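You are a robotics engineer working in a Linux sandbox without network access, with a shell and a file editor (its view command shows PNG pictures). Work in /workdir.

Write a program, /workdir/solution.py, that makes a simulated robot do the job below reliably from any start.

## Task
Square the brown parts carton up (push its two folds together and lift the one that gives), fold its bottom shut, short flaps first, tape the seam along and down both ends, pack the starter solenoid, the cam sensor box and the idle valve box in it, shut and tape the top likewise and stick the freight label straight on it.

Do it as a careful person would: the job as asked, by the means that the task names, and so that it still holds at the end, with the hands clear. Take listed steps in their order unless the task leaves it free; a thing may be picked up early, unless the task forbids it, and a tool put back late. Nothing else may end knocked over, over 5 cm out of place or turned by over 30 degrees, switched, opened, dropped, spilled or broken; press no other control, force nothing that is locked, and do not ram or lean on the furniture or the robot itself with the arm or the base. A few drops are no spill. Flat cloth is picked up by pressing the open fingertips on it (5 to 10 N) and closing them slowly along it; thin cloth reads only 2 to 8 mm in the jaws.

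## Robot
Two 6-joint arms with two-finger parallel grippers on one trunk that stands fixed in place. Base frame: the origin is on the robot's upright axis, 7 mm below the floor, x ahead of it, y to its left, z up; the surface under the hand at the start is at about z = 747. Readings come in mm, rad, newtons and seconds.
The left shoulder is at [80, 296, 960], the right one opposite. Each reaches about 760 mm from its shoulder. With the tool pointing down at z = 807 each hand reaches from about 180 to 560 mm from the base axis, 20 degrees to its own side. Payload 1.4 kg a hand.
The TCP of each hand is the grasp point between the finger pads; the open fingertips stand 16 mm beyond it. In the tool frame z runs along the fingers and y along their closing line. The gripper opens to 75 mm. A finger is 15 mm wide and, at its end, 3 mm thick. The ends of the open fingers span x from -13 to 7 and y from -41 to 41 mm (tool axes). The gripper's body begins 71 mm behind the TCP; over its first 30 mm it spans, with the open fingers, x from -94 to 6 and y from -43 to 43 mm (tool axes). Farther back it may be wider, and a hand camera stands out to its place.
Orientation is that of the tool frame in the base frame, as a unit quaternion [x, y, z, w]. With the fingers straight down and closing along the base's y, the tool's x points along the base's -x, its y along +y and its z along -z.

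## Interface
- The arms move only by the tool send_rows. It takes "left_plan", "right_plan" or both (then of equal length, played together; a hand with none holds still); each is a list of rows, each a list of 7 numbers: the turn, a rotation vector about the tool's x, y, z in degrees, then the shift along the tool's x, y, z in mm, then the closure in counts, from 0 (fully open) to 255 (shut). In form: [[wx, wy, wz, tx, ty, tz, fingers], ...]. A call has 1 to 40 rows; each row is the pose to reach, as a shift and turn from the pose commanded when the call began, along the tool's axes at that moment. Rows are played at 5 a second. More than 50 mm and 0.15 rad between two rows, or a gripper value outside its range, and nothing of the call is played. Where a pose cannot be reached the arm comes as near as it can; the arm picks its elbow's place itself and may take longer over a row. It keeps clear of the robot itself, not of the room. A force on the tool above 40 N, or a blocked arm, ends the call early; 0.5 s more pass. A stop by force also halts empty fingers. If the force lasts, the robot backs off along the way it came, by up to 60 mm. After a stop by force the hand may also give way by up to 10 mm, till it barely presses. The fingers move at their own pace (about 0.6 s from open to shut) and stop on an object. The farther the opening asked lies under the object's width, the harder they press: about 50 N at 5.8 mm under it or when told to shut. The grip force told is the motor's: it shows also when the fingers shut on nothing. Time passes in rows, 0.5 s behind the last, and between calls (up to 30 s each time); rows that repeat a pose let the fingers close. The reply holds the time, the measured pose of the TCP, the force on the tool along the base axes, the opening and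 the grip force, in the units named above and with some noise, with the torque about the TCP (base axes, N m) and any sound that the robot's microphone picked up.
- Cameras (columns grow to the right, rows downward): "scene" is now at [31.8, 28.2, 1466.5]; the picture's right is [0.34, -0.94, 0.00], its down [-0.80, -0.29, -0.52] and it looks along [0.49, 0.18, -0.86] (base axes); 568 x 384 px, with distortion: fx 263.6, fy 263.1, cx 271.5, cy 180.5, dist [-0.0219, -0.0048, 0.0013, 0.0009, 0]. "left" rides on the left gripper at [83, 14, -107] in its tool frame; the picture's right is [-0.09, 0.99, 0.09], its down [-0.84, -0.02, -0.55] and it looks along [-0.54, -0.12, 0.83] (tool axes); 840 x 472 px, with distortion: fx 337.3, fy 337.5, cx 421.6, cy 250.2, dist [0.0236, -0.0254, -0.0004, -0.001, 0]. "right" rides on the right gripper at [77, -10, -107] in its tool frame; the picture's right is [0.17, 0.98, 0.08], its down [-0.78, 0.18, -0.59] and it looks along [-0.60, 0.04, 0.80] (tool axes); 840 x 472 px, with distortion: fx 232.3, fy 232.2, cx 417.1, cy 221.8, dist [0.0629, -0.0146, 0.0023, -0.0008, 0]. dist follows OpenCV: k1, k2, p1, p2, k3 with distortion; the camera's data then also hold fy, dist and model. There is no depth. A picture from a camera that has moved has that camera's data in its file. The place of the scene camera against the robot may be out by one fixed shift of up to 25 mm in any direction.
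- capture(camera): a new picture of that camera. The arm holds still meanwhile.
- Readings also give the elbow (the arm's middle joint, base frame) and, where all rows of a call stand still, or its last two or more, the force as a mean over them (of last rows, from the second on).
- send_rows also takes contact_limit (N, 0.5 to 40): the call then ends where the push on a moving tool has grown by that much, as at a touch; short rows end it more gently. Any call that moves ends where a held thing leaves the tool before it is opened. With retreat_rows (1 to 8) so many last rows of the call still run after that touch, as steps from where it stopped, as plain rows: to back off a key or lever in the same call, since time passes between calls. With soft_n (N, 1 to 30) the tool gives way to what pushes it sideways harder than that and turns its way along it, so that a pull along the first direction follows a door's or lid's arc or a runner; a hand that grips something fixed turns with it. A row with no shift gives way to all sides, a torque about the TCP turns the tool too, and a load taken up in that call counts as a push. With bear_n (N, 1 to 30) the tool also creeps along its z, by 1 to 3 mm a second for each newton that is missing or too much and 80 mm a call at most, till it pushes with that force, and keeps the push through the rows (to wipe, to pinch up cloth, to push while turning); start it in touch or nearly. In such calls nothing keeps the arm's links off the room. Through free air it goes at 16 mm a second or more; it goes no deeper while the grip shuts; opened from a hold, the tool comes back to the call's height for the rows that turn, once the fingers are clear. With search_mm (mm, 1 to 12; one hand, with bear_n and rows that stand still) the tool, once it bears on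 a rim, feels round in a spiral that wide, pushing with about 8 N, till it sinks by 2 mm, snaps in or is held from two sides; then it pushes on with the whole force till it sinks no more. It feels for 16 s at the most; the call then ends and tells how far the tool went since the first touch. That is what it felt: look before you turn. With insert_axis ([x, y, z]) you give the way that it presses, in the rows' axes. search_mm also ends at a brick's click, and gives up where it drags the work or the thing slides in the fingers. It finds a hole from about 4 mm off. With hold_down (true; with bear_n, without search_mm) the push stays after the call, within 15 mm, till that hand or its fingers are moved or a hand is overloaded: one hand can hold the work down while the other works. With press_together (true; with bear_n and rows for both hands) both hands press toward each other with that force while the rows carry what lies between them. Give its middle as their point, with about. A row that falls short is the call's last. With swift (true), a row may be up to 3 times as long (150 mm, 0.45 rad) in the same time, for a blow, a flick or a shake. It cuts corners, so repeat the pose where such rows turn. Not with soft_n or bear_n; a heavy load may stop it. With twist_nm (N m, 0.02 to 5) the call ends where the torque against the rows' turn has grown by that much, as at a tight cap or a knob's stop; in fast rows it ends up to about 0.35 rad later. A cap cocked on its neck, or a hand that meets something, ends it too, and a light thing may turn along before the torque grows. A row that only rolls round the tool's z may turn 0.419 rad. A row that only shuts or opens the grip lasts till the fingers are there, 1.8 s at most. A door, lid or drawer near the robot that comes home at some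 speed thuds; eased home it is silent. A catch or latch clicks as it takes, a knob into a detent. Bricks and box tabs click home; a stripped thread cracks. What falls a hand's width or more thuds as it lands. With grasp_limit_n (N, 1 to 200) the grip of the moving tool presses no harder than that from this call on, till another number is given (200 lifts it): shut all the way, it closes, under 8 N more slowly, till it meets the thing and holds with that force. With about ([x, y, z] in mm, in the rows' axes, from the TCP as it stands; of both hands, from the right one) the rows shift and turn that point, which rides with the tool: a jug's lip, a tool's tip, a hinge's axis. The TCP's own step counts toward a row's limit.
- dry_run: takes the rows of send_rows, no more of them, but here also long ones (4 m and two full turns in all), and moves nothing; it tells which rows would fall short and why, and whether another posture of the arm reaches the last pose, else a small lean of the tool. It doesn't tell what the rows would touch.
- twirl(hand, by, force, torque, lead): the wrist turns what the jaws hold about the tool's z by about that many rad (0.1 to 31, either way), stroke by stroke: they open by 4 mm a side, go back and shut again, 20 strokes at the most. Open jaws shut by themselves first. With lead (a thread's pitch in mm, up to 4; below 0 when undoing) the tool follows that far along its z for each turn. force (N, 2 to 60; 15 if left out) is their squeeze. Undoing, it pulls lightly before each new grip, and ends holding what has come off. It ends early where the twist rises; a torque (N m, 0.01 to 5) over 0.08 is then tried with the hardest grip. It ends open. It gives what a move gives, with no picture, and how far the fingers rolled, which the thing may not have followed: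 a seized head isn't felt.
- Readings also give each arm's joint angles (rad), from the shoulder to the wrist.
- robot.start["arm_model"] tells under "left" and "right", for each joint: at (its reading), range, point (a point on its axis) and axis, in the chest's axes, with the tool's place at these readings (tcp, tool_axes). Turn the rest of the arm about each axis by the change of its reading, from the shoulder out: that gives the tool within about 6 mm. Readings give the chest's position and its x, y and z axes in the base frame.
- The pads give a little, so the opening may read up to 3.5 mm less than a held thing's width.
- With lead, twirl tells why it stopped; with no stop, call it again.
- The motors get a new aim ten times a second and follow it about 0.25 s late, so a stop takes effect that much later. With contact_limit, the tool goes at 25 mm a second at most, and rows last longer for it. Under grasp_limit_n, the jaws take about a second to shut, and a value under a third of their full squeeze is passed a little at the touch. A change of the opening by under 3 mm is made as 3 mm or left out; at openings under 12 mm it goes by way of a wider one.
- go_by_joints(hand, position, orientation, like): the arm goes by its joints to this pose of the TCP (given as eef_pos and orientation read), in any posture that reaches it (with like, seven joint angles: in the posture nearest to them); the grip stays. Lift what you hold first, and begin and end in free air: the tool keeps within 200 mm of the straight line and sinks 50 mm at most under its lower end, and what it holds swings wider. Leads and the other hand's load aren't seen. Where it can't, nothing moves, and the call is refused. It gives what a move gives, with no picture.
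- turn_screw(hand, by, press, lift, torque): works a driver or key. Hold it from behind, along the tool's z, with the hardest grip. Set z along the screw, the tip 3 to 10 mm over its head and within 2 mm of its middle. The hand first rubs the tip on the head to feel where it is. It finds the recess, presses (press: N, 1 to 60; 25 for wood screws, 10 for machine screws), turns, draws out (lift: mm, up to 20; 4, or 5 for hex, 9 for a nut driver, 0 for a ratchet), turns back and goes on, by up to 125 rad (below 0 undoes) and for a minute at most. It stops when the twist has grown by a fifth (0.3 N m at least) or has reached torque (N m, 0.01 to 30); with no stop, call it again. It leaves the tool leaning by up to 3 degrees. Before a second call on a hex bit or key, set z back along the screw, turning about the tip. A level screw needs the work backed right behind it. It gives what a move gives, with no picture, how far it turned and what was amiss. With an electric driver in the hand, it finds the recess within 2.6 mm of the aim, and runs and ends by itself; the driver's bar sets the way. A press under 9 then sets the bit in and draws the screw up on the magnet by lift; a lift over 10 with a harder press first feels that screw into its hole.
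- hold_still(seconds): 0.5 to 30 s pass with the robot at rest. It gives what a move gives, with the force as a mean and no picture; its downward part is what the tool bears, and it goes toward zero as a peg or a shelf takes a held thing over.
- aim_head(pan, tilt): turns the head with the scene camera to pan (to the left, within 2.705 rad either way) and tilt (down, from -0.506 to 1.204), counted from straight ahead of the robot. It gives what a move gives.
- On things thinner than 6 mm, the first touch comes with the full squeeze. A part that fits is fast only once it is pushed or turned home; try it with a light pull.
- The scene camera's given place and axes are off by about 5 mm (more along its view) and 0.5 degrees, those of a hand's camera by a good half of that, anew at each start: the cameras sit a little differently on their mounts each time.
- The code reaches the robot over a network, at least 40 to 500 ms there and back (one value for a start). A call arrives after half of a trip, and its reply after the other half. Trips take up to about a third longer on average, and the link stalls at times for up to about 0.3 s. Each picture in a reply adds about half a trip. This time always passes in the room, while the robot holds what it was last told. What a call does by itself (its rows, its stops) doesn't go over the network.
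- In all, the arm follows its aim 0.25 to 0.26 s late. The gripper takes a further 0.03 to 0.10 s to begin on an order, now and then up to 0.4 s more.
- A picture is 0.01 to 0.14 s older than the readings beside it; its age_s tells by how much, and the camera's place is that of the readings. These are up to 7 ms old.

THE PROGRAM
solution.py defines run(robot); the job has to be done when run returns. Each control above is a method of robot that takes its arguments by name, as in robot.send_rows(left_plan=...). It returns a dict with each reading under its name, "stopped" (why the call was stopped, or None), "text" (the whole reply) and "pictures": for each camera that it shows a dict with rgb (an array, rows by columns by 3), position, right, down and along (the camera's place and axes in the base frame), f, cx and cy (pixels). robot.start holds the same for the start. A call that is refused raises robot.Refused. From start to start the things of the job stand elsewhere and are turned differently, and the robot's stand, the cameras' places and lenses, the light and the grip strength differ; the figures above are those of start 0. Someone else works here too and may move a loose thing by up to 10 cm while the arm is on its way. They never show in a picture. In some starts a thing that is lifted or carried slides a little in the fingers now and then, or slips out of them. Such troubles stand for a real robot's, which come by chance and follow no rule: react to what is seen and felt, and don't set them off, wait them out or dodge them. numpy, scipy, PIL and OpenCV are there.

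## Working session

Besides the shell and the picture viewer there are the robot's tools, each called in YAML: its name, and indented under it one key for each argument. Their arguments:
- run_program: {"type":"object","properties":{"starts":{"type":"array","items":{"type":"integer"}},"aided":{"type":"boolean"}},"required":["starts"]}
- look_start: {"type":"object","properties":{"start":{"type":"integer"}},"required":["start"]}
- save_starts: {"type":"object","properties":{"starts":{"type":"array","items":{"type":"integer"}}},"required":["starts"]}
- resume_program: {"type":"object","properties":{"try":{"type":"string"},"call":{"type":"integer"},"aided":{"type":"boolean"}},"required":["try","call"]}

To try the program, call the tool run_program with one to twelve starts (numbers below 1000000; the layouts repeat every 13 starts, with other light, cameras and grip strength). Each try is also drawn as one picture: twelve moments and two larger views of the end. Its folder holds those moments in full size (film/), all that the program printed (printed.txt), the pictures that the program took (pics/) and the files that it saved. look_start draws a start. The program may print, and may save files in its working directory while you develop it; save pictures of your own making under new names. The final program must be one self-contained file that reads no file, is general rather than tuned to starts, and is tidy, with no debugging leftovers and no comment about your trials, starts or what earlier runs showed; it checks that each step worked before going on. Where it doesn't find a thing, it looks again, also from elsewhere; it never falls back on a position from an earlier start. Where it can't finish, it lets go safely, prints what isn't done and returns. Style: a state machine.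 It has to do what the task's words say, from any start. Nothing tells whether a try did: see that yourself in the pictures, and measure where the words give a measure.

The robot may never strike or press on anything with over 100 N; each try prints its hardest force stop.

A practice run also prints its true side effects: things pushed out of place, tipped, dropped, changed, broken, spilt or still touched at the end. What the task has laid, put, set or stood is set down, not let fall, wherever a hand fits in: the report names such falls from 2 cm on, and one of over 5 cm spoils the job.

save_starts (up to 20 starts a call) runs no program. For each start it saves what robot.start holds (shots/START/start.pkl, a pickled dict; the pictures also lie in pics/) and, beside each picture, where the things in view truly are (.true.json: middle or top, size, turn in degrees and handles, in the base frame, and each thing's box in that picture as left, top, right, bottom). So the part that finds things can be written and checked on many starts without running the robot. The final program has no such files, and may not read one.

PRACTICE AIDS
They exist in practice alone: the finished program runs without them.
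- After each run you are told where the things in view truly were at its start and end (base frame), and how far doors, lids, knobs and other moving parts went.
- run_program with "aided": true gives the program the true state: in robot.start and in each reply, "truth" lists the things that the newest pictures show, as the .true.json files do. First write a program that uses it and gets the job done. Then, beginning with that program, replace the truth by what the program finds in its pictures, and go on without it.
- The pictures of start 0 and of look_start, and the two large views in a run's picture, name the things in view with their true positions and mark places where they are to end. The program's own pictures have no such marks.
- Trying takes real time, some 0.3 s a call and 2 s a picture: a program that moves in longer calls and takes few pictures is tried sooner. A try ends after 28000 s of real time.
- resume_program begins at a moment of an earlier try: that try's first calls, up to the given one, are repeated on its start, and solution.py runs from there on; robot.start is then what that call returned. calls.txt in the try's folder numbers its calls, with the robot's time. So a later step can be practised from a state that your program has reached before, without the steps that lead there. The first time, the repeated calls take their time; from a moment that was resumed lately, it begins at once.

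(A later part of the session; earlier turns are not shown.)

```bash
cd /workdir && ls && wc -l src/*.py && cat dev/dry.py
```

```text
b
crop
dev
last
mk
pics
runs
shots
show2
solution.py
src
start0
    99 src/calib.py
   311 src/find.py
   339 src/fold.py
   296 src/job.py
    68 src/label.py
   144 src/lib0.py
   110 src/model.py
   133 src/pack.py
   150 src/plan.py
   216 src/rig.py
   147 src/see.py
   283 src/tape.py
    81 src/top.py
    73 src/turn.py
    53 src/vis0.py
  2503 total
"""dry run on an ideal robot"""
WRAP=1
exec(open('/workdir/dev/pre.py').read())
class Fake:
    class Refused(Exception): pass
    def __init__(s,rig):
        s.rig=rig; s.start={}; s.o={h:75 for h in HANDS}; s.rows=0; s.g={h:0 for h in HANDS}
        for h,a in rig.arms.items(): a.command=fk(h,PARK[h]); a.lead=np.zeros(6); a.grip=0
        s.T={h:a.command for h,a in rig.arms.items()}; rig.reading=s.rep()
    def rep(s,**k):
        r=dict(stopped=None,text='heard: rip, snap',clock=s.rows/5); T={h:fk(h,ik(h,s.T[h])[0]-s.rig.arms[h].lead) for h in HANDS}
        for h in HANDS: r.update({h+'_eef_pos':T[h][:3,3],h+'_orientation':Rot.from_matrix(T[h][:3,:3]).as_quat(),h+'_ft_force':[0,0,0],h+'_opening':s.o[h]})
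        return r
    def send_rows(s,**k):
        B={}; rig=s.rig; who=caller(5)
        for h in HANDS:
            T0=s.T[h]; Q=[]
            for r in k.get(h+'_plan',[]):
                T=T0@small_pose(np.r_[r[3:6],r[:3]]); D=inv(s.T[h])@T
                assert np.linalg.norm(D[:3,3])<50 and np.linalg.norm(rotvec(D[:3,:3]))<.15,'row too long'
                s.T[h]=T; Q.append(ik(h,T)[0])
                if r[6]!=s.g[h]:
                    s.g[h]=r[6]; s.o[h]=max(75*(1-r[6]/255),2.6 if '<pinch' in who else 21.8 if 'lift_gun' in who else min(JOB.parts,key=lambda p:np.linalg.norm((p.P-T)[:3,3])).size[1]-2 if 'fetch' in who else 0)
            a=rig.arms[h]; B[h]=arm_balls(a,np.array(Q or [ik(h,T0)[0]])-a.lead,np.vstack([hand_balls(s.o[h]),a.held]))
            if Q:
                for n,b in rig.room.items():
                    g=box_gap(B[h],b).min()
                    if g<1 and n not in ('carton','bench') and not (n=='gun' and '_gun' in who) and not ('fetch' in who or 'let_go' in who): log('## near',n,h,round(g),who)
        g=ball_gap(B['left'],B['right']).min()
        if g<20: log('## arms',round(g),who)
        s.rows+=3+len(k.get('left_plan') or k['right_plan']); return s.rep()
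class SPY: n=0; truth={}
def _relook(rig,c,*o): park(rig); c.become(rig,c); return 0
def _reach(rig,hand,T,grip): travel(rig,hand,T,grip,rest=0)
_pres=Thing.presence
for s in map(int,sys.argv[1:]):
    os.makedirs(f'/tmp/dry{s}',exist_ok=True); os.chdir(f'/tmp/dry{s}'); os.system('rm -f *'); Thing.presence=_pres
    JOB=world(s); SPY=JOB.rig.robot=Spy(Fake(JOB.rig)); JOB.TRIES=1
    relook=_relook; reach_for_carton=_reach; Thing.confirm=lambda *a:None; grasp_seen=lambda r,t,G:G; Thing.presence=lambda *a:0; Thing.map_in=lambda *a:(); Rig.look=lambda *a:None; Job.find=lambda *a:None; checkpoint=lambda *a:None
    label_seen=lambda r,c,p:p; upper_brightness=lambda r,c:c.K[2,2]
    try: JOB.run()
    except Exception: traceback.print_exc()
    print(s,JOB.state,SPY.n,SPY.r.rows/5,'s'); sys.stdout.flush(); os.system("grep -E '^##|^!!' log.txt | head -8")
```

```bash
cd /workdir && cat src/job.py && cat dev/wrap.py && cat mk
```

```text
class Job:
    """The state machine. A state does one step, checks it, and is entered again after a trouble."""
    STEPS = {"calibrate": "finding the arms' and the cameras' errors",
             "find_things": "finding the things",
             "make_room": "making room round the carton",
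             "square": "squaring the carton up",
             "stand": "standing the carton bottom up",
             "fold_bottom_short": "folding the short bottom flaps",
             "fold_bottom_long": "folding the long bottom flaps",
             "tape_bottom": "taping the bottom",
             "turn_over": "turning the carton over",
             "pack": "packing the parts",
             "fold_top_short": "folding the short top flaps",
             "fold_top_long": "folding the long top flaps",
             "tape_top": "taping the top",
             "stick_label": "sticking the label on",
             "put_gun_back": "putting the tape gun back"}
    TRIES = 5

    def __init__(self, robot):
        self.rig, self.troubles = Rig(robot), (Failed, robot.Refused)
        self.state, self.tries = "calibrate", 0
        self.gun, self.feeder, self.parts, self.packed = Gun(), Feeder(), new_parts(), []
        self.carton = self.before = self.gun_home = self.label = None
        self.bottom_brightness = -np.inf

    def look(self, *others):
        return relook(self.rig, self.carton, *others)

    def work(self, action, *args):
        """Does something to the carton, and makes sure by a look that it has taken."""
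        self.before = self.carton.at(self.carton.K)
        action(self.rig, self.carton, *args)
        if self.look(self.before):
            raise Failed("the carton looks as it did before")

    def settle(self, move, rooms, poses, enough=12):
        """Moves the carton, in as many goes as it takes, to one of the poses at which rooms(carton) are wide."""
        for go in range(6):
            room = min(rooms(self.carton))
            if room > enough:
                return
            goal, best = roomiest(poses, lambda K: rooms(self.carton.at(K)), 16)
            if room > max(min(best - 2, enough) - 2 * go, 0):
                return
            move(self.rig, self.carton, goal)
            self.look()
        raise Failed("the carton does not come to where the hands can work on it")

    def poses_round(self, middle, *offsets):
        return [self.carton.placed(*place) for place in places_round(vec(*middle), *offsets)]

    def find(self, thing):
        if not seek_all_over(self.rig, thing):
            raise Failed(f"the {thing.name} is nowhere to be seen")

    def calibrate(self):
        self.rig.swing(**PARK)
        self.rig.robot.aim_head(pan=-0.1, tilt=1.05)
        calibrate(self.rig)
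        self.rig.room = fixtures(self.rig.table)
        return "find_things"

    def find_things(self):
        rig = self.rig
        sight = survey(rig)
        seek(rig, Leaflet(), *sight)
        if not seek(rig, self.gun, *sight):
            self.find(self.gun)
        self.carton, self.gun_home = find_flat_carton(rig, *sight), self.gun.P
        for thing in (self.feeder, *self.parts[::-1]):
            if not seek(rig, thing, *sight):
                self.find(thing)
        return "make_room"

    def make_room(self):
        rig, gun = self.rig, self.gun
        stand = gun_stand(rig, gun)
        for _ in range(3):
            if apart(gun.P, stand) > 30:
                move_gun(rig, gun, stand)
        park(rig)
        for part in self.parts:
            if box_gap(moved(part.P, part.balls()), self.carton.boxes()) < 30:
                restage(rig, part, part.grasp(0, 0))
        self.look()
        return "square"

    def look_at_walls(self):
        self.look(*[opened(self.rig, front_of(self.carton), angle) for angle in (2, 25, 45, 65, 86)])

    def square(self):
        rig, carton = self.rig, self.carton
        if self.tries:
            self.look_at_walls()
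        if carton.square < 10:
            shifts = places_round(np.zeros(3), range(-100, 101, 20), range(-140, 101, 20), range(-40, 41, 8))
            self.settle(drag, squaring_rooms(rig, carton), [carton.shifted(*shift) for shift in shifts])
        if carton.square < 70:
            square_up(rig, carton)
            self.look_at_walls()
        if carton.square < 70:
            raise Failed("the carton has not stayed open")
        return "stand"

    def stand(self):
        if self.carton.K[2, 2] < 0.5:
            self.work(carry, *standing_places(self.rig))
        return "fold_bottom_short"

    def fold_bottom_short(self):
        for side in SHORT_SIDES:
            if self.carton.bottom[side] < 15:
                self.work(bend, BOTTOM, side)
            if self.carton.bottom[side] < 70:
                self.work(tuck, side)
        return "fold_bottom_long"

    def ready_for_tape(self, end, move, enough=12):
        poses = self.poses_round((480, -105, 144), range(-60, 61, 20), range(-60, 61, 20), range(-8, 9, 4))
        self.settle(move, lambda there: taping_rooms(self.rig, there, end), poses, enough)

    def fold_long(self, end, move):
        for side in LONG_SIDES:
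            if self.carton.flaps(end)[side] < 15:
                self.ready_for_tape(end, move)
                self.work(bend, end, side)
        for side in LONG_SIDES:
            press_shut(self.rig, self.carton, end, side)
            self.look()

    def fold_bottom_long(self):
        self.fold_long(BOTTOM, carry)
        return "tape_bottom"

    def tape(self, end):
        rig, gun, carton = self.rig, self.gun, self.carton
        if self.tries:
            self.find(gun)
        for _ in range(3):
            if taping_grasp_room(rig, gun.P) < 6:
                move_gun(rig, gun, gun_stand(rig, gun))
        self.ready_for_tape(end, tow if carton.flaps(end).min() < 60 else drag, 3)
        self.before = carton.at(carton.K)
        tape(rig, carton, gun, end)
        self.look()
        if seam_gapes(rig, carton):
            carton.flaps(end)[1::2] = rest_angle(89)
            raise Failed("the tape does not hold the flaps shut")

    def tape_bottom(self):
        self.tape(BOTTOM)
        return "turn_over"

    def stands_open(self):
        """The carton's outline is the same both ways up, but its inside is much darker than its taped bottom."""
        rig, carton = self.rig, self.carton
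        if abs(carton.K[2, 2]) < 0.5:
            return False
        brightness = upper_brightness(rig, carton)
        self.bottom_brightness = max(self.bottom_brightness, brightness)
        if (brightness < self.bottom_brightness - 0.5) != (carton.K[2, 2] < 0):
            carton.become(rig, carton.at(carton.K @ pose(-FLAP * UP) @ turn(Y, 180)))
        return carton.K[2, 2] < 0

    def turn_over(self):
        rig, carton = self.rig, self.carton
        if self.stands_open():
            return "pack"
        if carton.K[2, 2] > 0.5:
            poses = self.poses_round((395, -75, -5), range(-40, 21, 20), range(-80, 41, 20), (-10, 0, 10))
            self.settle(drag, lambda there: rolling_rooms(rig, there, self.parts), poses)
        Ks, ways, room = roll_choices(rig, carton)
        if room <= 0:
            raise Failed("the hands have no room to turn the carton over")
        self.before = carton.at(Ks[len(Ks) // 2 * (carton.K[2, 2] > 0.5)])
        roll_over(rig, carton, Ks, ways)
        self.look(self.before)
        if not self.stands_open():
            raise Failed("the carton has slipped from the fingers")
        return "pack"

    def pack(self):
        rig = self.rig
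        if len(self.packed) == len(self.parts):
            return "fold_top_short"
        part = self.parts[len(self.packed)]
        if self.tries and not part.seen_close:
            self.find(part)
        poses = self.poses_round((395, -75, -5), range(-40, 21, 20), range(-60, 41, 20), (-10, 0, 10))
        self.settle(tow, lambda there: packing_rooms(rig, there, self.parts[len(self.packed):]), poses, 5)

        def plan(takes):
            return way_in(rig, self.carton, part, self.packed, takes)

        G, way, room = plan(lambda G: pick_room(rig, part, part.P, G)[0])
        if pick_room(rig, part, part.P, G[None])[0][0] < 12 or room < 4:
            wanted, _, best = plan(lambda G: np.full(len(G), 99))
            if pick_room(rig, part, part.P, wanted[None])[0][0] < 12:
                restage(rig, part, wanted)
                G, way, room = plan(lambda G: pick_room(rig, part, part.P, G)[0])
        if room < -6:
            raise Failed(f"the {part.name} has no way into the carton")
        put_in(rig, self.carton, part, G, way)
        self.packed.append(part)
        self.look()
        return "pack"

    def fold_top_short(self):
        rig, carton = self.rig, self.carton
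        if carton.top[1::2].max() < 15:
            poses = self.poses_round((445, -105, -75), range(-40, 41, 20), range(-60, 41, 20), (-10, 0, 5))
            self.settle(tow, lambda there: latching_rooms(rig, there), poses)
            for side in SHORT_SIDES:
                if carton.top[side] < 15:
                    self.work(bend, TOP, side)
                if carton.top[side] < 45:
                    self.work(push_down, TOP, side)
            self.work(latch)
        return "fold_top_long"

    def fold_top_long(self):
        self.fold_long(TOP, tow)
        return "tape_top"

    def tape_top(self):
        self.tape(TOP)
        return "stick_label"

    def stick_label(self):
        if self.label is None:
            if self.tries:
                self.find(self.feeder)
            self.label = lay_label(self.rig, self.carton, self.feeder)
        self.look()
        rub_label(self.rig, self.label)
        self.look()
        return "put_gun_back"

    def put_gun_back(self):
        rig, gun = self.rig, self.gun
        for _ in range(3):
            if apart(gun.P, self.gun_home) > 30:
                move_gun(rig, gun, self.gun_home)
        park(rig)
        self.find(gun)
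        if np.linalg.norm((gun.P - self.gun_home)[:3, 3]) > 30 or apart(gun.P, self.gun_home) > 90:
            raise Failed("the tape gun does not lie as it did")
        return "done"

    def withdraw(self):
        """Sets down what the hands hold, lets go, and parks the arms."""
        rig = self.rig
        for hand, arm in rig.arms.items():
            if arm.seat is not None and rig.opening(hand) > 1.2:
                seat = arm.seat
                if apart(rig.tool(hand), seat) > 70:
                    travel(rig, hand, pose(45 * UP) @ seat, skip=("carton",) * (arm.weight == 0))
                rig.move(speed=60, rest=2, **{hand: seat})
            arm.take()
            if np.abs(rig.joints(hand) - PARK[hand]).max() > 0.1:
                rig.grip(options={"grasp_limit_n": 200}, **{hand: closure(rig.opening(hand) + 20)})
                back_off(rig, hand)
            for thing in rig.things.values():
                if thing.name not in rig.room and hand == thing.hand:
                    thing.lay(rig, thing.P)
            park(rig, hand)

    def step(self):
        """Runs the present state once. False when it has failed too often."""
        try:
            if self.tries and self.carton is not None:
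                self.withdraw()
                self.look(*[self.before] * (self.before is not None))
            self.state, self.tries, self.before = getattr(self, self.state)(), 0, None
        except self.troubles as trouble:
            print(f"Trouble in {self.STEPS[self.state]}: {trouble}.")
            self.tries += 1
        return self.tries < self.TRIES

    def run(self):
        while self.state != "done":
            if not self.step():
                return self.give_up()
        print("The carton is packed, taped and labelled.")

    def give_up(self):
        try:
            self.withdraw()
        except self.troubles as trouble:
            print(f"The hands could not be drawn clear: {trouble}.")
        print("Not done: " + ", ".join(list(self.STEPS.values())[list(self.STEPS).index(self.state):]) + ".")


def run(robot):
    Job(robot).run()
import pickle, base64, io, sys, time, traceback, zlib
np.set_printoptions(precision=1,suppress=True,linewidth=170)
def log(*a,f='log.txt'):
    with open(f,'a') as o: print(*a,file=o)
    if f=='log.txt': log(*a,f='moves.txt')
def I(a): return '['+' '.join(str(int(round(x))) for x in a)+']'
class Spy:
    def __init__(s,robot,n=0):
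        s.r=robot; s.n=n; s.start=robot.start; s.Refused=robot.Refused; s.truth={}; s.fresh=set(); s.eat(robot.start)
    def eat(s,r):
        s.fresh=set()
        for t in r.get('truth') or []:
            k=t['name'].replace('brown parts carton ','').replace('brown parts ',''); s.truth[k]=t; s.fresh.add(k)
    def __getattr__(s,name):
        def f(**k):
            r=getattr(s.r,name)(**k); s.n+=1; s.eat(r)

            ex=[l for l in r['text'].split('\n') if not l.startswith(('left_','right_','chest','head pan','clock','taken','stops so far','stopped in','heard: rip','heard: snap')) and 'joints allow' not in l]
            if ex: log('NOTE',s.n,ex)
            return r
        return f
def angles(sp):
    ab=lambda k:''.join(w[0] for w in k.split()[:2])
    c=sp.truth.get('carton') if 'carton' in sp.fresh else None
    w=[(180-sp.truth[k]['now'] if k[0]=='b' else sp.truth[k]['now']) for k in sorted(sp.fresh) if k.endswith('wall')]
    return (f"W={w[-1]:.0f} " if w else '')+' '.join(f"{ab(k)}={sp.truth[k]['now']:.0f}" for k in sorted(sp.fresh,key=lambda k:k.split()[::-1]) if k.endswith('flap') and abs(sp.truth[k]['now'])>1.5)+(f" |{I(c['centre'])} y{c['yaw']:.0f} t{c['tilt']}" if c else '')
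Job.bottom_brightness=-np.inf; Thing.seen_close=False; Arm.adrift=False
class Pk(pickle.Pickler):
    def persistent_id(s,o):
        if isinstance(o,Spy): return 'SPY'
        if isinstance(o,type) and issubclass(o,Exception): return 'Failed'
        if isinstance(o,type) and globals().get(o.__name__) is o: return o.__name__
        if isinstance(o,np.ndarray) and o.size>100000: return 'NONE'
class Uk(pickle.Unpickler):
    def persistent_load(s,k): return globals().get(k)
def dumps(o):
    b=io.BytesIO(); Pk(b).dump(o); return zlib.compress(b.getvalue())
def loads(b): return Uk(io.BytesIO(zlib.decompress(b))).load()
def checkpoint(job,tag='ck'): open(f'{tag}_{SPY.n:03d}.pkl','wb').write(dumps(dict(job=job,n=SPY.n,truth=SPY.truth)))
def around(owner,name):
    def deco(w):
        f=globals()[name] if owner is None else getattr(owner,name)
        g=lambda *a,**k:w(f,*a,**k)
        if owner is None: globals()[name]=g
        else: setattr(owner,name,g)
    return deco
def caller(n=2):
    return '<'.join([f.name for f in traceback.extract_stack()[::-1] if f.name not in ('<lambda>','_','caller','play','move','swing','grip','go','look','survey','work')][:n])
def P3(P): return I([*P[:2,3],heading(P[:3,0])])
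@around(Rig,'play')
def _(f,rig,paths,*a,**k):
    try: return f(rig,paths,*a,**k)
    finally: log(' ',SPY.n,caller(),*[f"{h[0]}{I(rig.tool(h)[:3,3])} d{I((rig.tool(h)-rig.aim(h))[:3,3])} r{I(np.degrees(rotvec(rig.tool(h)[:3,:3]@rig.aim(h)[:3,:3].T)))} F{I(rig.reading[h+'_ft_force'])} o{rig.opening(h):.1f}" for h in paths],*rig.heard,f='moves.txt')
@around(Rig,'look')
def _(f,rig,camera='scene'):
    v=f(rig,camera); rig.last_view=(camera,v.T); checkpoint(JOB,'v'); return v
SHARES=[]
@around(None,'fit_outline')
def _(f,*a,**k):
    r=f(*a,**k); SHARES.append(r[1]); return r
@around(Job,'look')
def _(f,job,*others):
    c=job.carton; K=c.K; del SHARES[:]; r='X'
    try: r=f(job,*others); return r
    finally:
        log(SPY.n,' seen',r,P3(c.K),'d',I([*(c.K-K)[:2,3],wrap(heading(c.K[:3,0])-heading(K[:3,0]))]),round(c.square),I(c.bottom if c.K[2,2]>-.5 else c.top),I(100*np.array(SHARES[-1-len(others):])),'|',angles(SPY)); checkpoint(job)
@around(Job,'step')
def _(f,job):
    log('==',SPY.n,job.state,job.tries,round(job.rig.reading['clock']),'s cpu',round(time.process_time())); checkpoint(job); return f(job)
def tinfo(t):
    x=SPY.truth.get({'gun':'red tape gun','feeder':'freight label'}.get(t.name,t.name)); return f"T{I([*x['centre'],x['yaw'],x['tilt']])}" if x else ''
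@around(Thing,'locate')
def _(f,t,*a):
    r=f(t,*a); log(SPY.n,' locate',t.name,r and P3(t.P),round(t.scale,2),round(float(t.plainness),2),tinfo(t)); return r
@around(Thing,'confirm')
def _(f,t,*a):
    P=t.P; del SHARES[:]
    try: return f(t,*a)
    finally: log(SPY.n,' confirm',t.name,P3(P),P3(t.P),round(t.scale,2),round(max(SHARES,default=0),2),tinfo(t))
@around(None,'grasp_seen')
def _(f,rig,t,G):
    r=f(rig,t,G); log(SPY.n,' grasp',r[:3,3]-G[:3,3],np.degrees(rotvec(r[:3,:3]@G[:3,:3].T)),SHARES[-1:] and round(SHARES[-1],2)); return r
@around(None,'roomiest')
def _(f,*a):
    r=f(*a)
    if 'standing' not in caller(3): log(SPY.n,' place',caller(1),P3(r[0]) if r[0].ndim==2 else I(r[0]),round(r[1]))
    return r
@around(Stroke,'go')
def _(f,s,*keys):
    r=f(s,*keys); log('    roller',I(keys[-1]),I(s.roller()),f='moves.txt'); return r
def _trace(name):
    @around(None,name)
    def _(f,*a,**k):
        log(SPY.n,name,*[P3(x) if isinstance(x,np.ndarray) and x.shape==(4,4) else x for x in a[2:4] if isinstance(x,int) or isinstance(x,np.ndarray) and x.shape==(4,4)]); return f(*a,**k)
for _n in 'steady press_shut drag square_up carry bend tuck push_down move_gun tape roll_over restage put_in tow latch lay_label rub_label seek_all_over'.split(): _trace(_n)
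@around(Failed,'__init__')
def _(f,e,*a): f(e,*a); log('!!',SPY.n,a[0][:110],'@',caller(4))
def run(robot):
    global SPY,JOB
    if 'CK' in globals():
        d=loads(base64.b64decode(CK)); SPY=Spy(robot,d['n']); SPY.truth={**d['truth'],**SPY.truth}; JOB=d['job']; JOB.rig.robot=SPY; JOB.troubles=(Failed,robot.Refused); JOB.tries=0
    else: SPY=Spy(robot); JOB=Job(SPY)
    try:
        if 'main' in globals(): return main(JOB)
        if 'CK' in globals() and JOB.carton is not None: JOB.look()
        if 'UNTIL' in globals():
            JOB.TRIES=globals().get('TRIES',2)
            while JOB.state not in (UNTIL,'done') and JOB.step(): pass
        else: JOB.run()
    except Exception as e: log('CRASH',' < '.join(f'{f.name}:{f.line[:70]}' for f in traceback.extract_tb(e.__traceback__)[:0:-1] if f.name not in ('_','<lambda>')),repr(e))
    log('END',SPY.n,JOB.state,round(JOB.rig.reading['clock']),'s cpu',round(time.process_time())); checkpoint(JOB)
@around(None,'route')
def _(f,rig,hand,goal,skip,width):
    try: return f(rig,hand,goal,skip,width)
    except Failed:
        q=np.array([rig.joints(hand),goal]); names=[*rig.room,'arm']
        log('   route',*q,{n:I(g) for n in names for g in [clearance(rig,hand,q,[m for m in names if m!=n],width)] if g.min()<25}); checkpoint(JOB,'route'); raise
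#!/usr/bin/env python3
"""mk [final] [ck.pkl] [X=val ...] [extra.py]"""
import sys,base64
M='lib0 vis0 rig calib model plan see find fold tape turn pack top label job'.split()
s='\n\n'.join(open(f'/workdir/src/{m}.py').read().strip('\n')+'\n' for m in M)
if 'final' not in sys.argv:
    s+='\n\n'+open('/workdir/dev/wrap.py').read()
    for a in sys.argv[1:]:
        if a.endswith('.pkl'): s+='CK=%r\n'%base64.b64encode(open(a,'rb').read()).decode()
        elif a.endswith('.py'): s+=open(a).read()
        else: k,v=a.split('='); s+=f'{k}={v if v.isdigit() else repr(v)}\n'
open('/workdir/solution.py','w').write(s); compile(s,'solution.py','exec')
```

```bash
cd /workdir && sed -i 's/label_seen=lambda r,c,p:p;/label_seen=lambda r,c,p:p; seam_gapes=lambda *a:False;/; s/except Exception: traceback.print_exc()/except Exception: print(traceback.format_exc()[-600:])/' dev/dry.py && (python3 dev/dry.py 0 2 3 2>&1 | tail -20 & python3 dev/dry.py 5 7 10 2>&1 | tail -20; wait)
```

```text
The carton is packed, taped and labelled.
0 done 324 943.2 s
## near feeder left -2 send_rows<f<travel<park<square_up
The carton is packed, taped and labelled.
2 done 342 987.8 s
The carton is packed, taped and labelled.
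3 done 324 942.8 s
The carton is packed, taped and labelled.
5 done 333 954.0 s
## near feeder left -6 send_rows<f<down_the_near_end<tape<tape
The carton is packed, taped and labelled.
7 done 333 958.8 s
The carton is packed, taped and labelled.
10 done 333 963.2 s
```

```bash
cd /workdir && cat src/rig.py src/plan.py
```

```text
class Failed(Exception):
    """A step of the job cannot be finished."""


class Slipped(Failed):
    """What the fingers held has left them."""


OPEN, SHUT = 0, 255
STIFFNESS = vec(80, 80, 80, 10, 10, 10)
PARK = {"left": vec(-0.45, 0.2, 1.5, 1.35, 1.57, 0.0), "right": vec(-1.15, 0.2, 1.5, 1.35, 1.57, -0.6)}


def closure(width):
    return 255 * (1 - min(max(width, 0.0), 75.0) / 75.0)


def apart(A, B):
    """How far two poses lie apart in mm, a turn counting as its arc at a third of a metre."""
    return max(np.linalg.norm(A[:3, 3] - B[:3, 3]), 330 * np.linalg.norm(rotvec(A[:3, :3].T @ B[:3, :3])))


def tip_at(point, R, tip=(0, 0, 16)):
    """The tool pose that puts a point of the tool, by default the fingertips, at `point`."""
    return pose(point - R @ np.asarray(tip, float), R)


def pushing(T, force, at=None):
    arm = np.zeros(3) if at is None else (at - T[:3, 3]) / 1000
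    return T, np.r_[force, np.cross(arm, force)]


class Arm:
    """One arm: its calibration (joint offsets, base and camera mount) and its last command."""

    def __init__(self, hand, start):
        self.hand = hand
        self.error = np.zeros(18)
        self.command = pose_of(start, hand)
        self.mount = inv(self.command) @ View(start["pictures"][hand]).T
        self.grip, self.adrift = OPEN, False
        self.load = np.zeros(6)
        self.lead = np.zeros(6)
        self.take()

    def take(self, balls=np.zeros((0, 4)), weight=0.0, middle=np.zeros(3), seat=None):
        """Notes what the hand holds: balls round it, its weight and its centre of mass, all in the tool's axes,
        and a pose of the tool at which it can be set down."""
        self.held, self.weight, self.middle, self.seat = balls, weight, middle, seat

    def lead_for(self, q, load=np.zeros(6)):
        """How far the soft joints' command has to lead for the hand to bear what it holds and to exert `load`."""
        torque = (torques(self.hand, q, load[:3], moment=load[3:])
                  + torques(self.hand, q, self.weight * UP, apply(fk(self.hand, q), self.middle)))
        return np.clip(q + torque / STIFFNESS, JOINT_LO, JOINT_HI) - q

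    def base(self, error):
        foot = pose([60, 300 * SIDE[self.hand], SHOULDER_Z - 40])
        return foot @ small_pose(error[6:12]) @ inv(foot)

    def tool(self, q, error=None):
        error = self.error if error is None else error
        return self.base(error) @ fk(self.hand, q + np.radians(error[:6]))

    def camera(self, q, error=None):
        error = self.error if error is None else error
        return self.tool(q, error) @ self.mount @ small_pose(error[12:])

    def joints(self, T):
        return ik(self.hand, inv(self.base(self.error)) @ T, np.radians(self.error[:6]))

    def aim(self):
        return self.tool(ik(self.hand, self.command)[0] - self.lead)


class Rig:
    """Moves both arms in calibrated coordinates, takes calibrated pictures and keeps what is known of the room."""

    def __init__(self, robot):
        self.robot = robot
        self.reading = robot.start
        self.arms = {h: Arm(h, robot.start) for h in HANDS}
        self.scene_error = np.zeros(6)
        self.table = 742.0
        self.outline = self.card_seen = None
        self.room, self.things, self.heard = {}, {}, []

    def joints(self, hand):
        return ik(hand, pose_of(self.reading, hand))[0]

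    def tool(self, hand):
        return self.arms[hand].tool(self.joints(hand))

    def aim(self, hand):
        return self.arms[hand].aim()

    def opening(self, hand):
        return self.reading[hand + "_opening"]

    def margin(self, hand, T):
        return self.arms[hand].joints(T)[1]

    def raw_view(self, camera):
        return View(self.robot.capture(camera=camera)["pictures"][camera])

    def scene_pose(self, T, error):
        return pose(T[:3, 3] + error[:3], small_pose(error)[:3, :3] @ T[:3, :3])

    def look(self, camera="scene"):
        view = self.raw_view(camera)
        if camera == "scene":
            view.T = self.scene_pose(view.T, self.scene_error)
        else:
            arm = self.arms[camera]
            view.T = arm.camera(ik(camera, view.T @ inv(arm.mount))[0])
        return view

    def in_short_rows(self, paths):
        rows = [{h: ik(h, self.arms[h].command)[0] for h in paths}]
        for goal in zip(*paths.values()):
            last, goal = rows[-1], dict(zip(paths, goal))
            length = max(apart(fk(h, last[h]), fk(h, goal[h])) for h in paths)
            count = 1 if length < 47 else math.ceil(length / 35)
            rows += [{h: last[h] + (goal[h] - last[h]) * k / count for h in paths} for k in range(1, count + 1)]
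        return {h: [row[h] for row in rows[1:]] for h in paths}

    def play(self, paths, grips=None, **options):
        """Plays lists of joint readings, one a row."""
        for hand, grip in (grips or {}).items():
            self.arms[hand].grip = grip
        paths, self.heard = self.in_short_rows(paths), []
        count = len(next(iter(paths.values())))
        size = math.ceil(count / math.ceil(count / 40))
        for first in range(0, count, size):
            plans = {}
            for hand, path in paths.items():
                arm = self.arms[hand]
                steps = [inv(arm.command) @ fk(hand, q) for q in path[first:first + size]]
                plans[hand + "_plan"] = [
                    [*np.degrees(rotvec(D[:3, :3])).tolist(), *D[:3, 3].tolist(), float(arm.grip)] for D in steps]
            self.reading = self.robot.send_rows(**plans, **options)
            self.heard += [sound for line in self.reading["text"].splitlines() if line.startswith("heard:")
                           for sound in line[6:].replace(",", " ").split()]
            self.check_arrival({hand: path[first:first + size][-1] for hand, path in paths.items()})

    def check_arrival(self, goals):
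        stopped, short = self.reading["stopped"], False
        for hand, arm in self.arms.items():
            missed = False
            if hand in goals:
                arm.command = fk(hand, goals[hand])
                if f"{hand} hand out of reach" in self.reading["text"]:
                    arm.adrift, missed = True, apart(self.tool(hand), arm.aim()) > 15
            if stopped or missed:
                arm.command, arm.adrift, short = pose_of(self.reading, hand), True, True
                arm.load, arm.lead = np.zeros(6), arm.lead_for(self.joints(hand))
        if stopped:
            raise (Slipped if "left the tool" in stopped else Failed)(f"a move ended early, {stopped.split(';')[0]}")
        if short:
            raise Failed("a move fell short")

    def move(self, speed=150.0, rest=1, grips=None, options=None, **ways):
        """Straight lines through each hand's tool poses, in step. A pose may come with the push to exert there."""
        ways = {h: [k if isinstance(k, tuple) else (k, np.zeros(6)) for k in (w if isinstance(w, list) else [w])]
                for h, w in ways.items()}
        last = {h: (self.aim(h), self.arms[h].load) for h in ways}
        paths, leads = {h: [] for h in ways}, {}
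        for k in range(max(map(len, ways.values()))):
            goal = {h: w[min(k, len(w) - 1)] for h, w in ways.items()}
            length = max(apart(last[h][0], goal[h][0]) + 6 * np.linalg.norm((goal[h][1] - last[h][1])[:3])
                         + 30 * np.linalg.norm((goal[h][1] - last[h][1])[3:]) for h in ways)
            count = max(1, math.ceil(length / (speed / 5)))
            for h in ways:
                for s in np.arange(1, count + 1) / count:
                    T, load = blend(last[h][0], goal[h][0], s), (1 - s) * last[h][1] + s * goal[h][1]
                    q, margin = self.arms[h].joints(T)
                    if margin < -0.03:
                        raise Failed(f"a pose is out of the {h} hand's reach")
                    leads[h] = self.arms[h].lead_for(q, load)
                    paths[h].append(q + leads[h])
            last = goal
        for h in ways:
            self.arms[h].load, self.arms[h].lead = last[h][1], leads[h]
        self.play({h: p + p[-1:] * rest for h, p in paths.items()}, grips, **(options or {}))

    def swing(self, rest=1, grips=None, step=44.0, **goals):
        """Joint-space moves through the joint readings or tool poses given for each hand."""
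        paths = {}
        for hand, way in goals.items():
            arm = self.arms[hand]
            last, paths[hand] = ik(hand, arm.command)[0], []
            for goal in [way] if isinstance(way, np.ndarray) else way:
                if goal.ndim == 2:
                    goal, margin = arm.joints(goal)
                    if margin < -0.03:
                        raise Failed(f"a pose is out of the {hand} hand's reach")
                arm.load, arm.lead = np.zeros(6), arm.lead_for(goal)
                goal = goal + arm.lead
                probe = [fk(hand, q) for q in np.linspace(last, goal, 13)]
                rate = max(apart(a, b) for a, b in zip(probe, probe[1:]))
                paths[hand] += list(np.linspace(last, goal, max(1, math.ceil(12 * rate / step)) + 1)[1:])
                last = goal
        count = max(map(len, paths.values())) + rest
        self.play({h: p + p[-1:] * (count - len(p)) for h, p in paths.items()}, grips)

    def anchor(self, hand):
        """Rows count from the last command, which a stop leaves unknown; this commands a known pose again."""
        arm = self.arms[hand]
        with suppress(self.robot.Refused):
            self.reading = self.robot.go_by_joints(hand=hand, position=arm.command[:3, 3].tolist(),
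                                                   orientation=Rot.from_matrix(arm.command[:3, :3]).as_quat().tolist())
            arm.adrift = False

    def grip(self, rows=4, options=None, **grips):
        paths = {h: [ik(h, self.arms[h].command)[0]] * rows for h in grips}
        self.play(paths, grips, **(options or {}))
OTHER = {"left": "right", "right": "left"}
ASIDE = (rot(UP, np.arange(0, 360, 2))[:, None] @ rot(Y, (0, 15, 30, 50)) @ X).reshape(-1, 3).T


def fixtures(table):
    """The bench, the robot's own shelf and mast, and the room on the left in which the rack stands, as boxes."""
    return {"bench": [(pose([600, 0, table - 100]), (1200, 2400, 200))],
            "robot": [(pose([-50, 0, 800]), (400, 824, 204)), (pose([-20, 0, 1200]), (140, 140, 700))],
            "rack": [(pose([0, 760, 1000]), (960, 400, 2000)), (pose([0, 660, 1000]), (270, 400, 2000))]}


def tool_balls(arm, width=None):
    return np.vstack([hand_balls(75 * (1 - arm.grip / 255) if width is None else width), arm.held])


def clearance(rig, hand, q, skip=(), width=None):
    """How far the arm, at each of the postures q, stays from the room and from the other arm."""
    arm, other = rig.arms[hand], rig.arms[OTHER[hand]]
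    balls = arm_balls(arm, q, tool_balls(arm, width))
    gap = box_gap(balls, [box for name, boxes in rig.room.items() if name not in skip for box in boxes])
    if "arm" in skip:
        return gap
    return np.minimum(gap, ball_gap(balls, arm_balls(other, rig.joints(other.hand), tool_balls(other))))


def leeway(rig, hand, ways, skip=(), width=None):
    """For each way (a series of tool poses) the least room to spare: mm of clearance, or 0.01 rad in a joint."""
    q, margin = rig.arms[hand].joints(ways)
    spare = 100 * margin.min(-1)
    good = np.flatnonzero(spare > 0)
    for part in np.array_split(good, 1 + len(good) * q.shape[1] // 1500):
        if len(part):
            spare[part] = np.minimum(spare[part], clearance(rig, hand, q[part], skip, width).min(-1))
    return spare


def handiest(rig, ways, width, room, complaint, liking=0.0, hands=HANDS, skip=("carton", "arm")):
    """The hand and the way that leave most room, no way counting for more than its own `room`."""
    spare = np.array([np.minimum(leeway(rig, hand, ways, skip, width), room) for hand in hands])
    if spare.max() <= 0:
        raise Failed(complaint)
    hand, way = np.unravel_index(np.argmax(np.where(spare > 0, spare + liking, -1e9)), spare.shape)
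    return hands[hand], ways[way]


def swept(rig, hand, ways, width):
    """The balls of an arm along each of these ways."""
    return arm_balls(rig.arms[hand], rig.arms[hand].joints(ways)[0], hand_balls(width))


def route(rig, hand, goal, skip, width):
    """Postures that lead the arm to `goal` clear of the room: straight if it can, else by one or two detours."""
    start, chance = rig.joints(hand), np.random.default_rng(0)
    ends = clearance(rig, hand, np.array([start, goal]), skip, width)

    def clear(q, berth):
        wanted = np.minimum(ends[0] - 3 + berth * np.abs(q - start).max(1), ends[1] - 3 + berth * np.abs(q - goal).max(1))
        return clearance(rig, hand, q, skip, width) >= np.minimum(wanted, berth)

    def free(a, b, berth):
        q = np.linspace(a, b, 8 + int(25 * np.abs(b - a).max()))
        return clear(q[3::5], berth).all() and clear(q, berth).all()

    def length(*way):
        return np.linalg.norm(np.diff([start, *way, goal], axis=0), axis=1).sum()

    for berth, count in ((22, 150), (20, 500), (14, 500), (8, 800)):
        if free(start, goal, berth):
            return [goal]
        stops = start + chance.choice([0, 0.3, 0.5, 0.7, 1, 0, 1], (count, 1)) * (goal - start)
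        stops += chance.uniform(0.1, 0.8, (count, 1)) * (0.6 * chance.normal(size=(count, 6)) - vec(0, 1, 0, 0, 0, 0))
        stops = np.clip(stops, JOINT_LO + 0.15, JOINT_HI - 0.15)
        firsts, lasts = [], []
        for q in sorted(stops[clear(stops, berth)], key=length):
            first, last = free(start, q, berth), free(q, goal, berth)
            if first and last:
                return [q, goal]
            firsts, lasts = firsts + [q] * int(first), lasts + [q] * int(last)
        pairs = [(a, b) for a in firsts for b in lasts]
        for a, b in sorted((pairs[k] for k in chance.permutation(len(pairs))[:600]), key=lambda pair: length(*pair)):
            if free(a, b, berth):
                return [a, b, goal]
    raise Failed(f"the {hand} arm finds no clear way")


def travel(rig, hand, goal, grip=None, skip=(), rest=1):
    """Takes a hand through free air to a tool pose or a posture."""
    arm = rig.arms[hand]
    if goal.ndim == 2:
        goal, margin = arm.joints(goal)
        if margin < -0.03:
            raise Failed(f"a pose is out of the {hand} hand's reach")
    grip = arm.grip if grip is None else grip
    way = route(rig, hand, goal, skip, 75 * (1 - grip / 255))
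    rig.swing(rest=rest, grips={hand: grip}, **{hand: way})


def park(rig, *hands):
    for hand in hands or HANDS:
        if np.abs(rig.joints(hand) - PARK[hand]).max() > 0.1:
            travel(rig, hand, PARK[hand])
        if rig.arms[hand].adrift:
            rig.anchor(hand)


def footing(rig, boxes, skip=("carton",)):
    """How far these boxes, as one body, stay beside or above everything on the bench."""
    own = (corners(boxes) @ ASIDE).max(0)
    return min(((corners([box]) @ ASIDE).min(0) - own).max()
               for name, others in rig.room.items() if name not in ("bench", *skip) for box in others)


def roomiest(choices, rooms, enough):
    """The first choice for which all that rooms(choice) yields is enough, or else the best; and its room."""
    best = (-np.inf, None)
    for choice in choices:
        least = np.inf
        for room in rooms(choice):
            least = min(least, room)
            if least <= best[0]:
                break
        else:
            best = (least, choice)
        if best[0] >= enough:
            break
    return best[1], best[0]


def places_round(middle, *offsets):
    """All sums of a middle (x, y, yaw) and its three lists of offsets, the nearest first."""
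    steps = np.stack(np.meshgrid(*offsets), -1).reshape(-1, 3)
    return middle + steps[np.argsort(np.linalg.norm(steps * [1, 1, 2.5], axis=1), kind="stable")]


def attitudes(direction, spread, step=12.0, rolls=20):
    """Tool attitudes, at every roll, whose fingers point within `spread` degrees of a direction."""
    R = frame(direction, np.cross(direction, [0.31, 0.17, 0.9]) + 1e-3 * Y)
    leans = [rot(rot(UP, a) @ X, lean) for lean in np.arange(0, spread + 1e-6, step)
             for a in np.linspace(0, 360, max(1, round(360 * sind(lean) / step)), endpoint=False)]
    return (R @ np.array(leans)[:, None] @ rot(UP, np.arange(0, 360, rolls))).reshape(-1, 3, 3)


def back_off(rig, hand):
    """Draws a hand out of wherever it is, by the first way that the arm can go."""
    T, homeward = rig.tool(hand), unit((fk(hand, PARK[hand]) - rig.tool(hand))[:3, 3])
    for first in (-45 * T[:3, 2], 30 * UP, 30 * homeward):
        for then in (50 * UP, 25 * UP + 25 * homeward, 0 * UP):
            way = np.array([T, pose(first) @ T, pose(first + then) @ T])
            if rig.margin(hand, way).min() > -0.02 and first[2] > -5:
                return rig.move(speed=80, **{hand: list(way)})
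```

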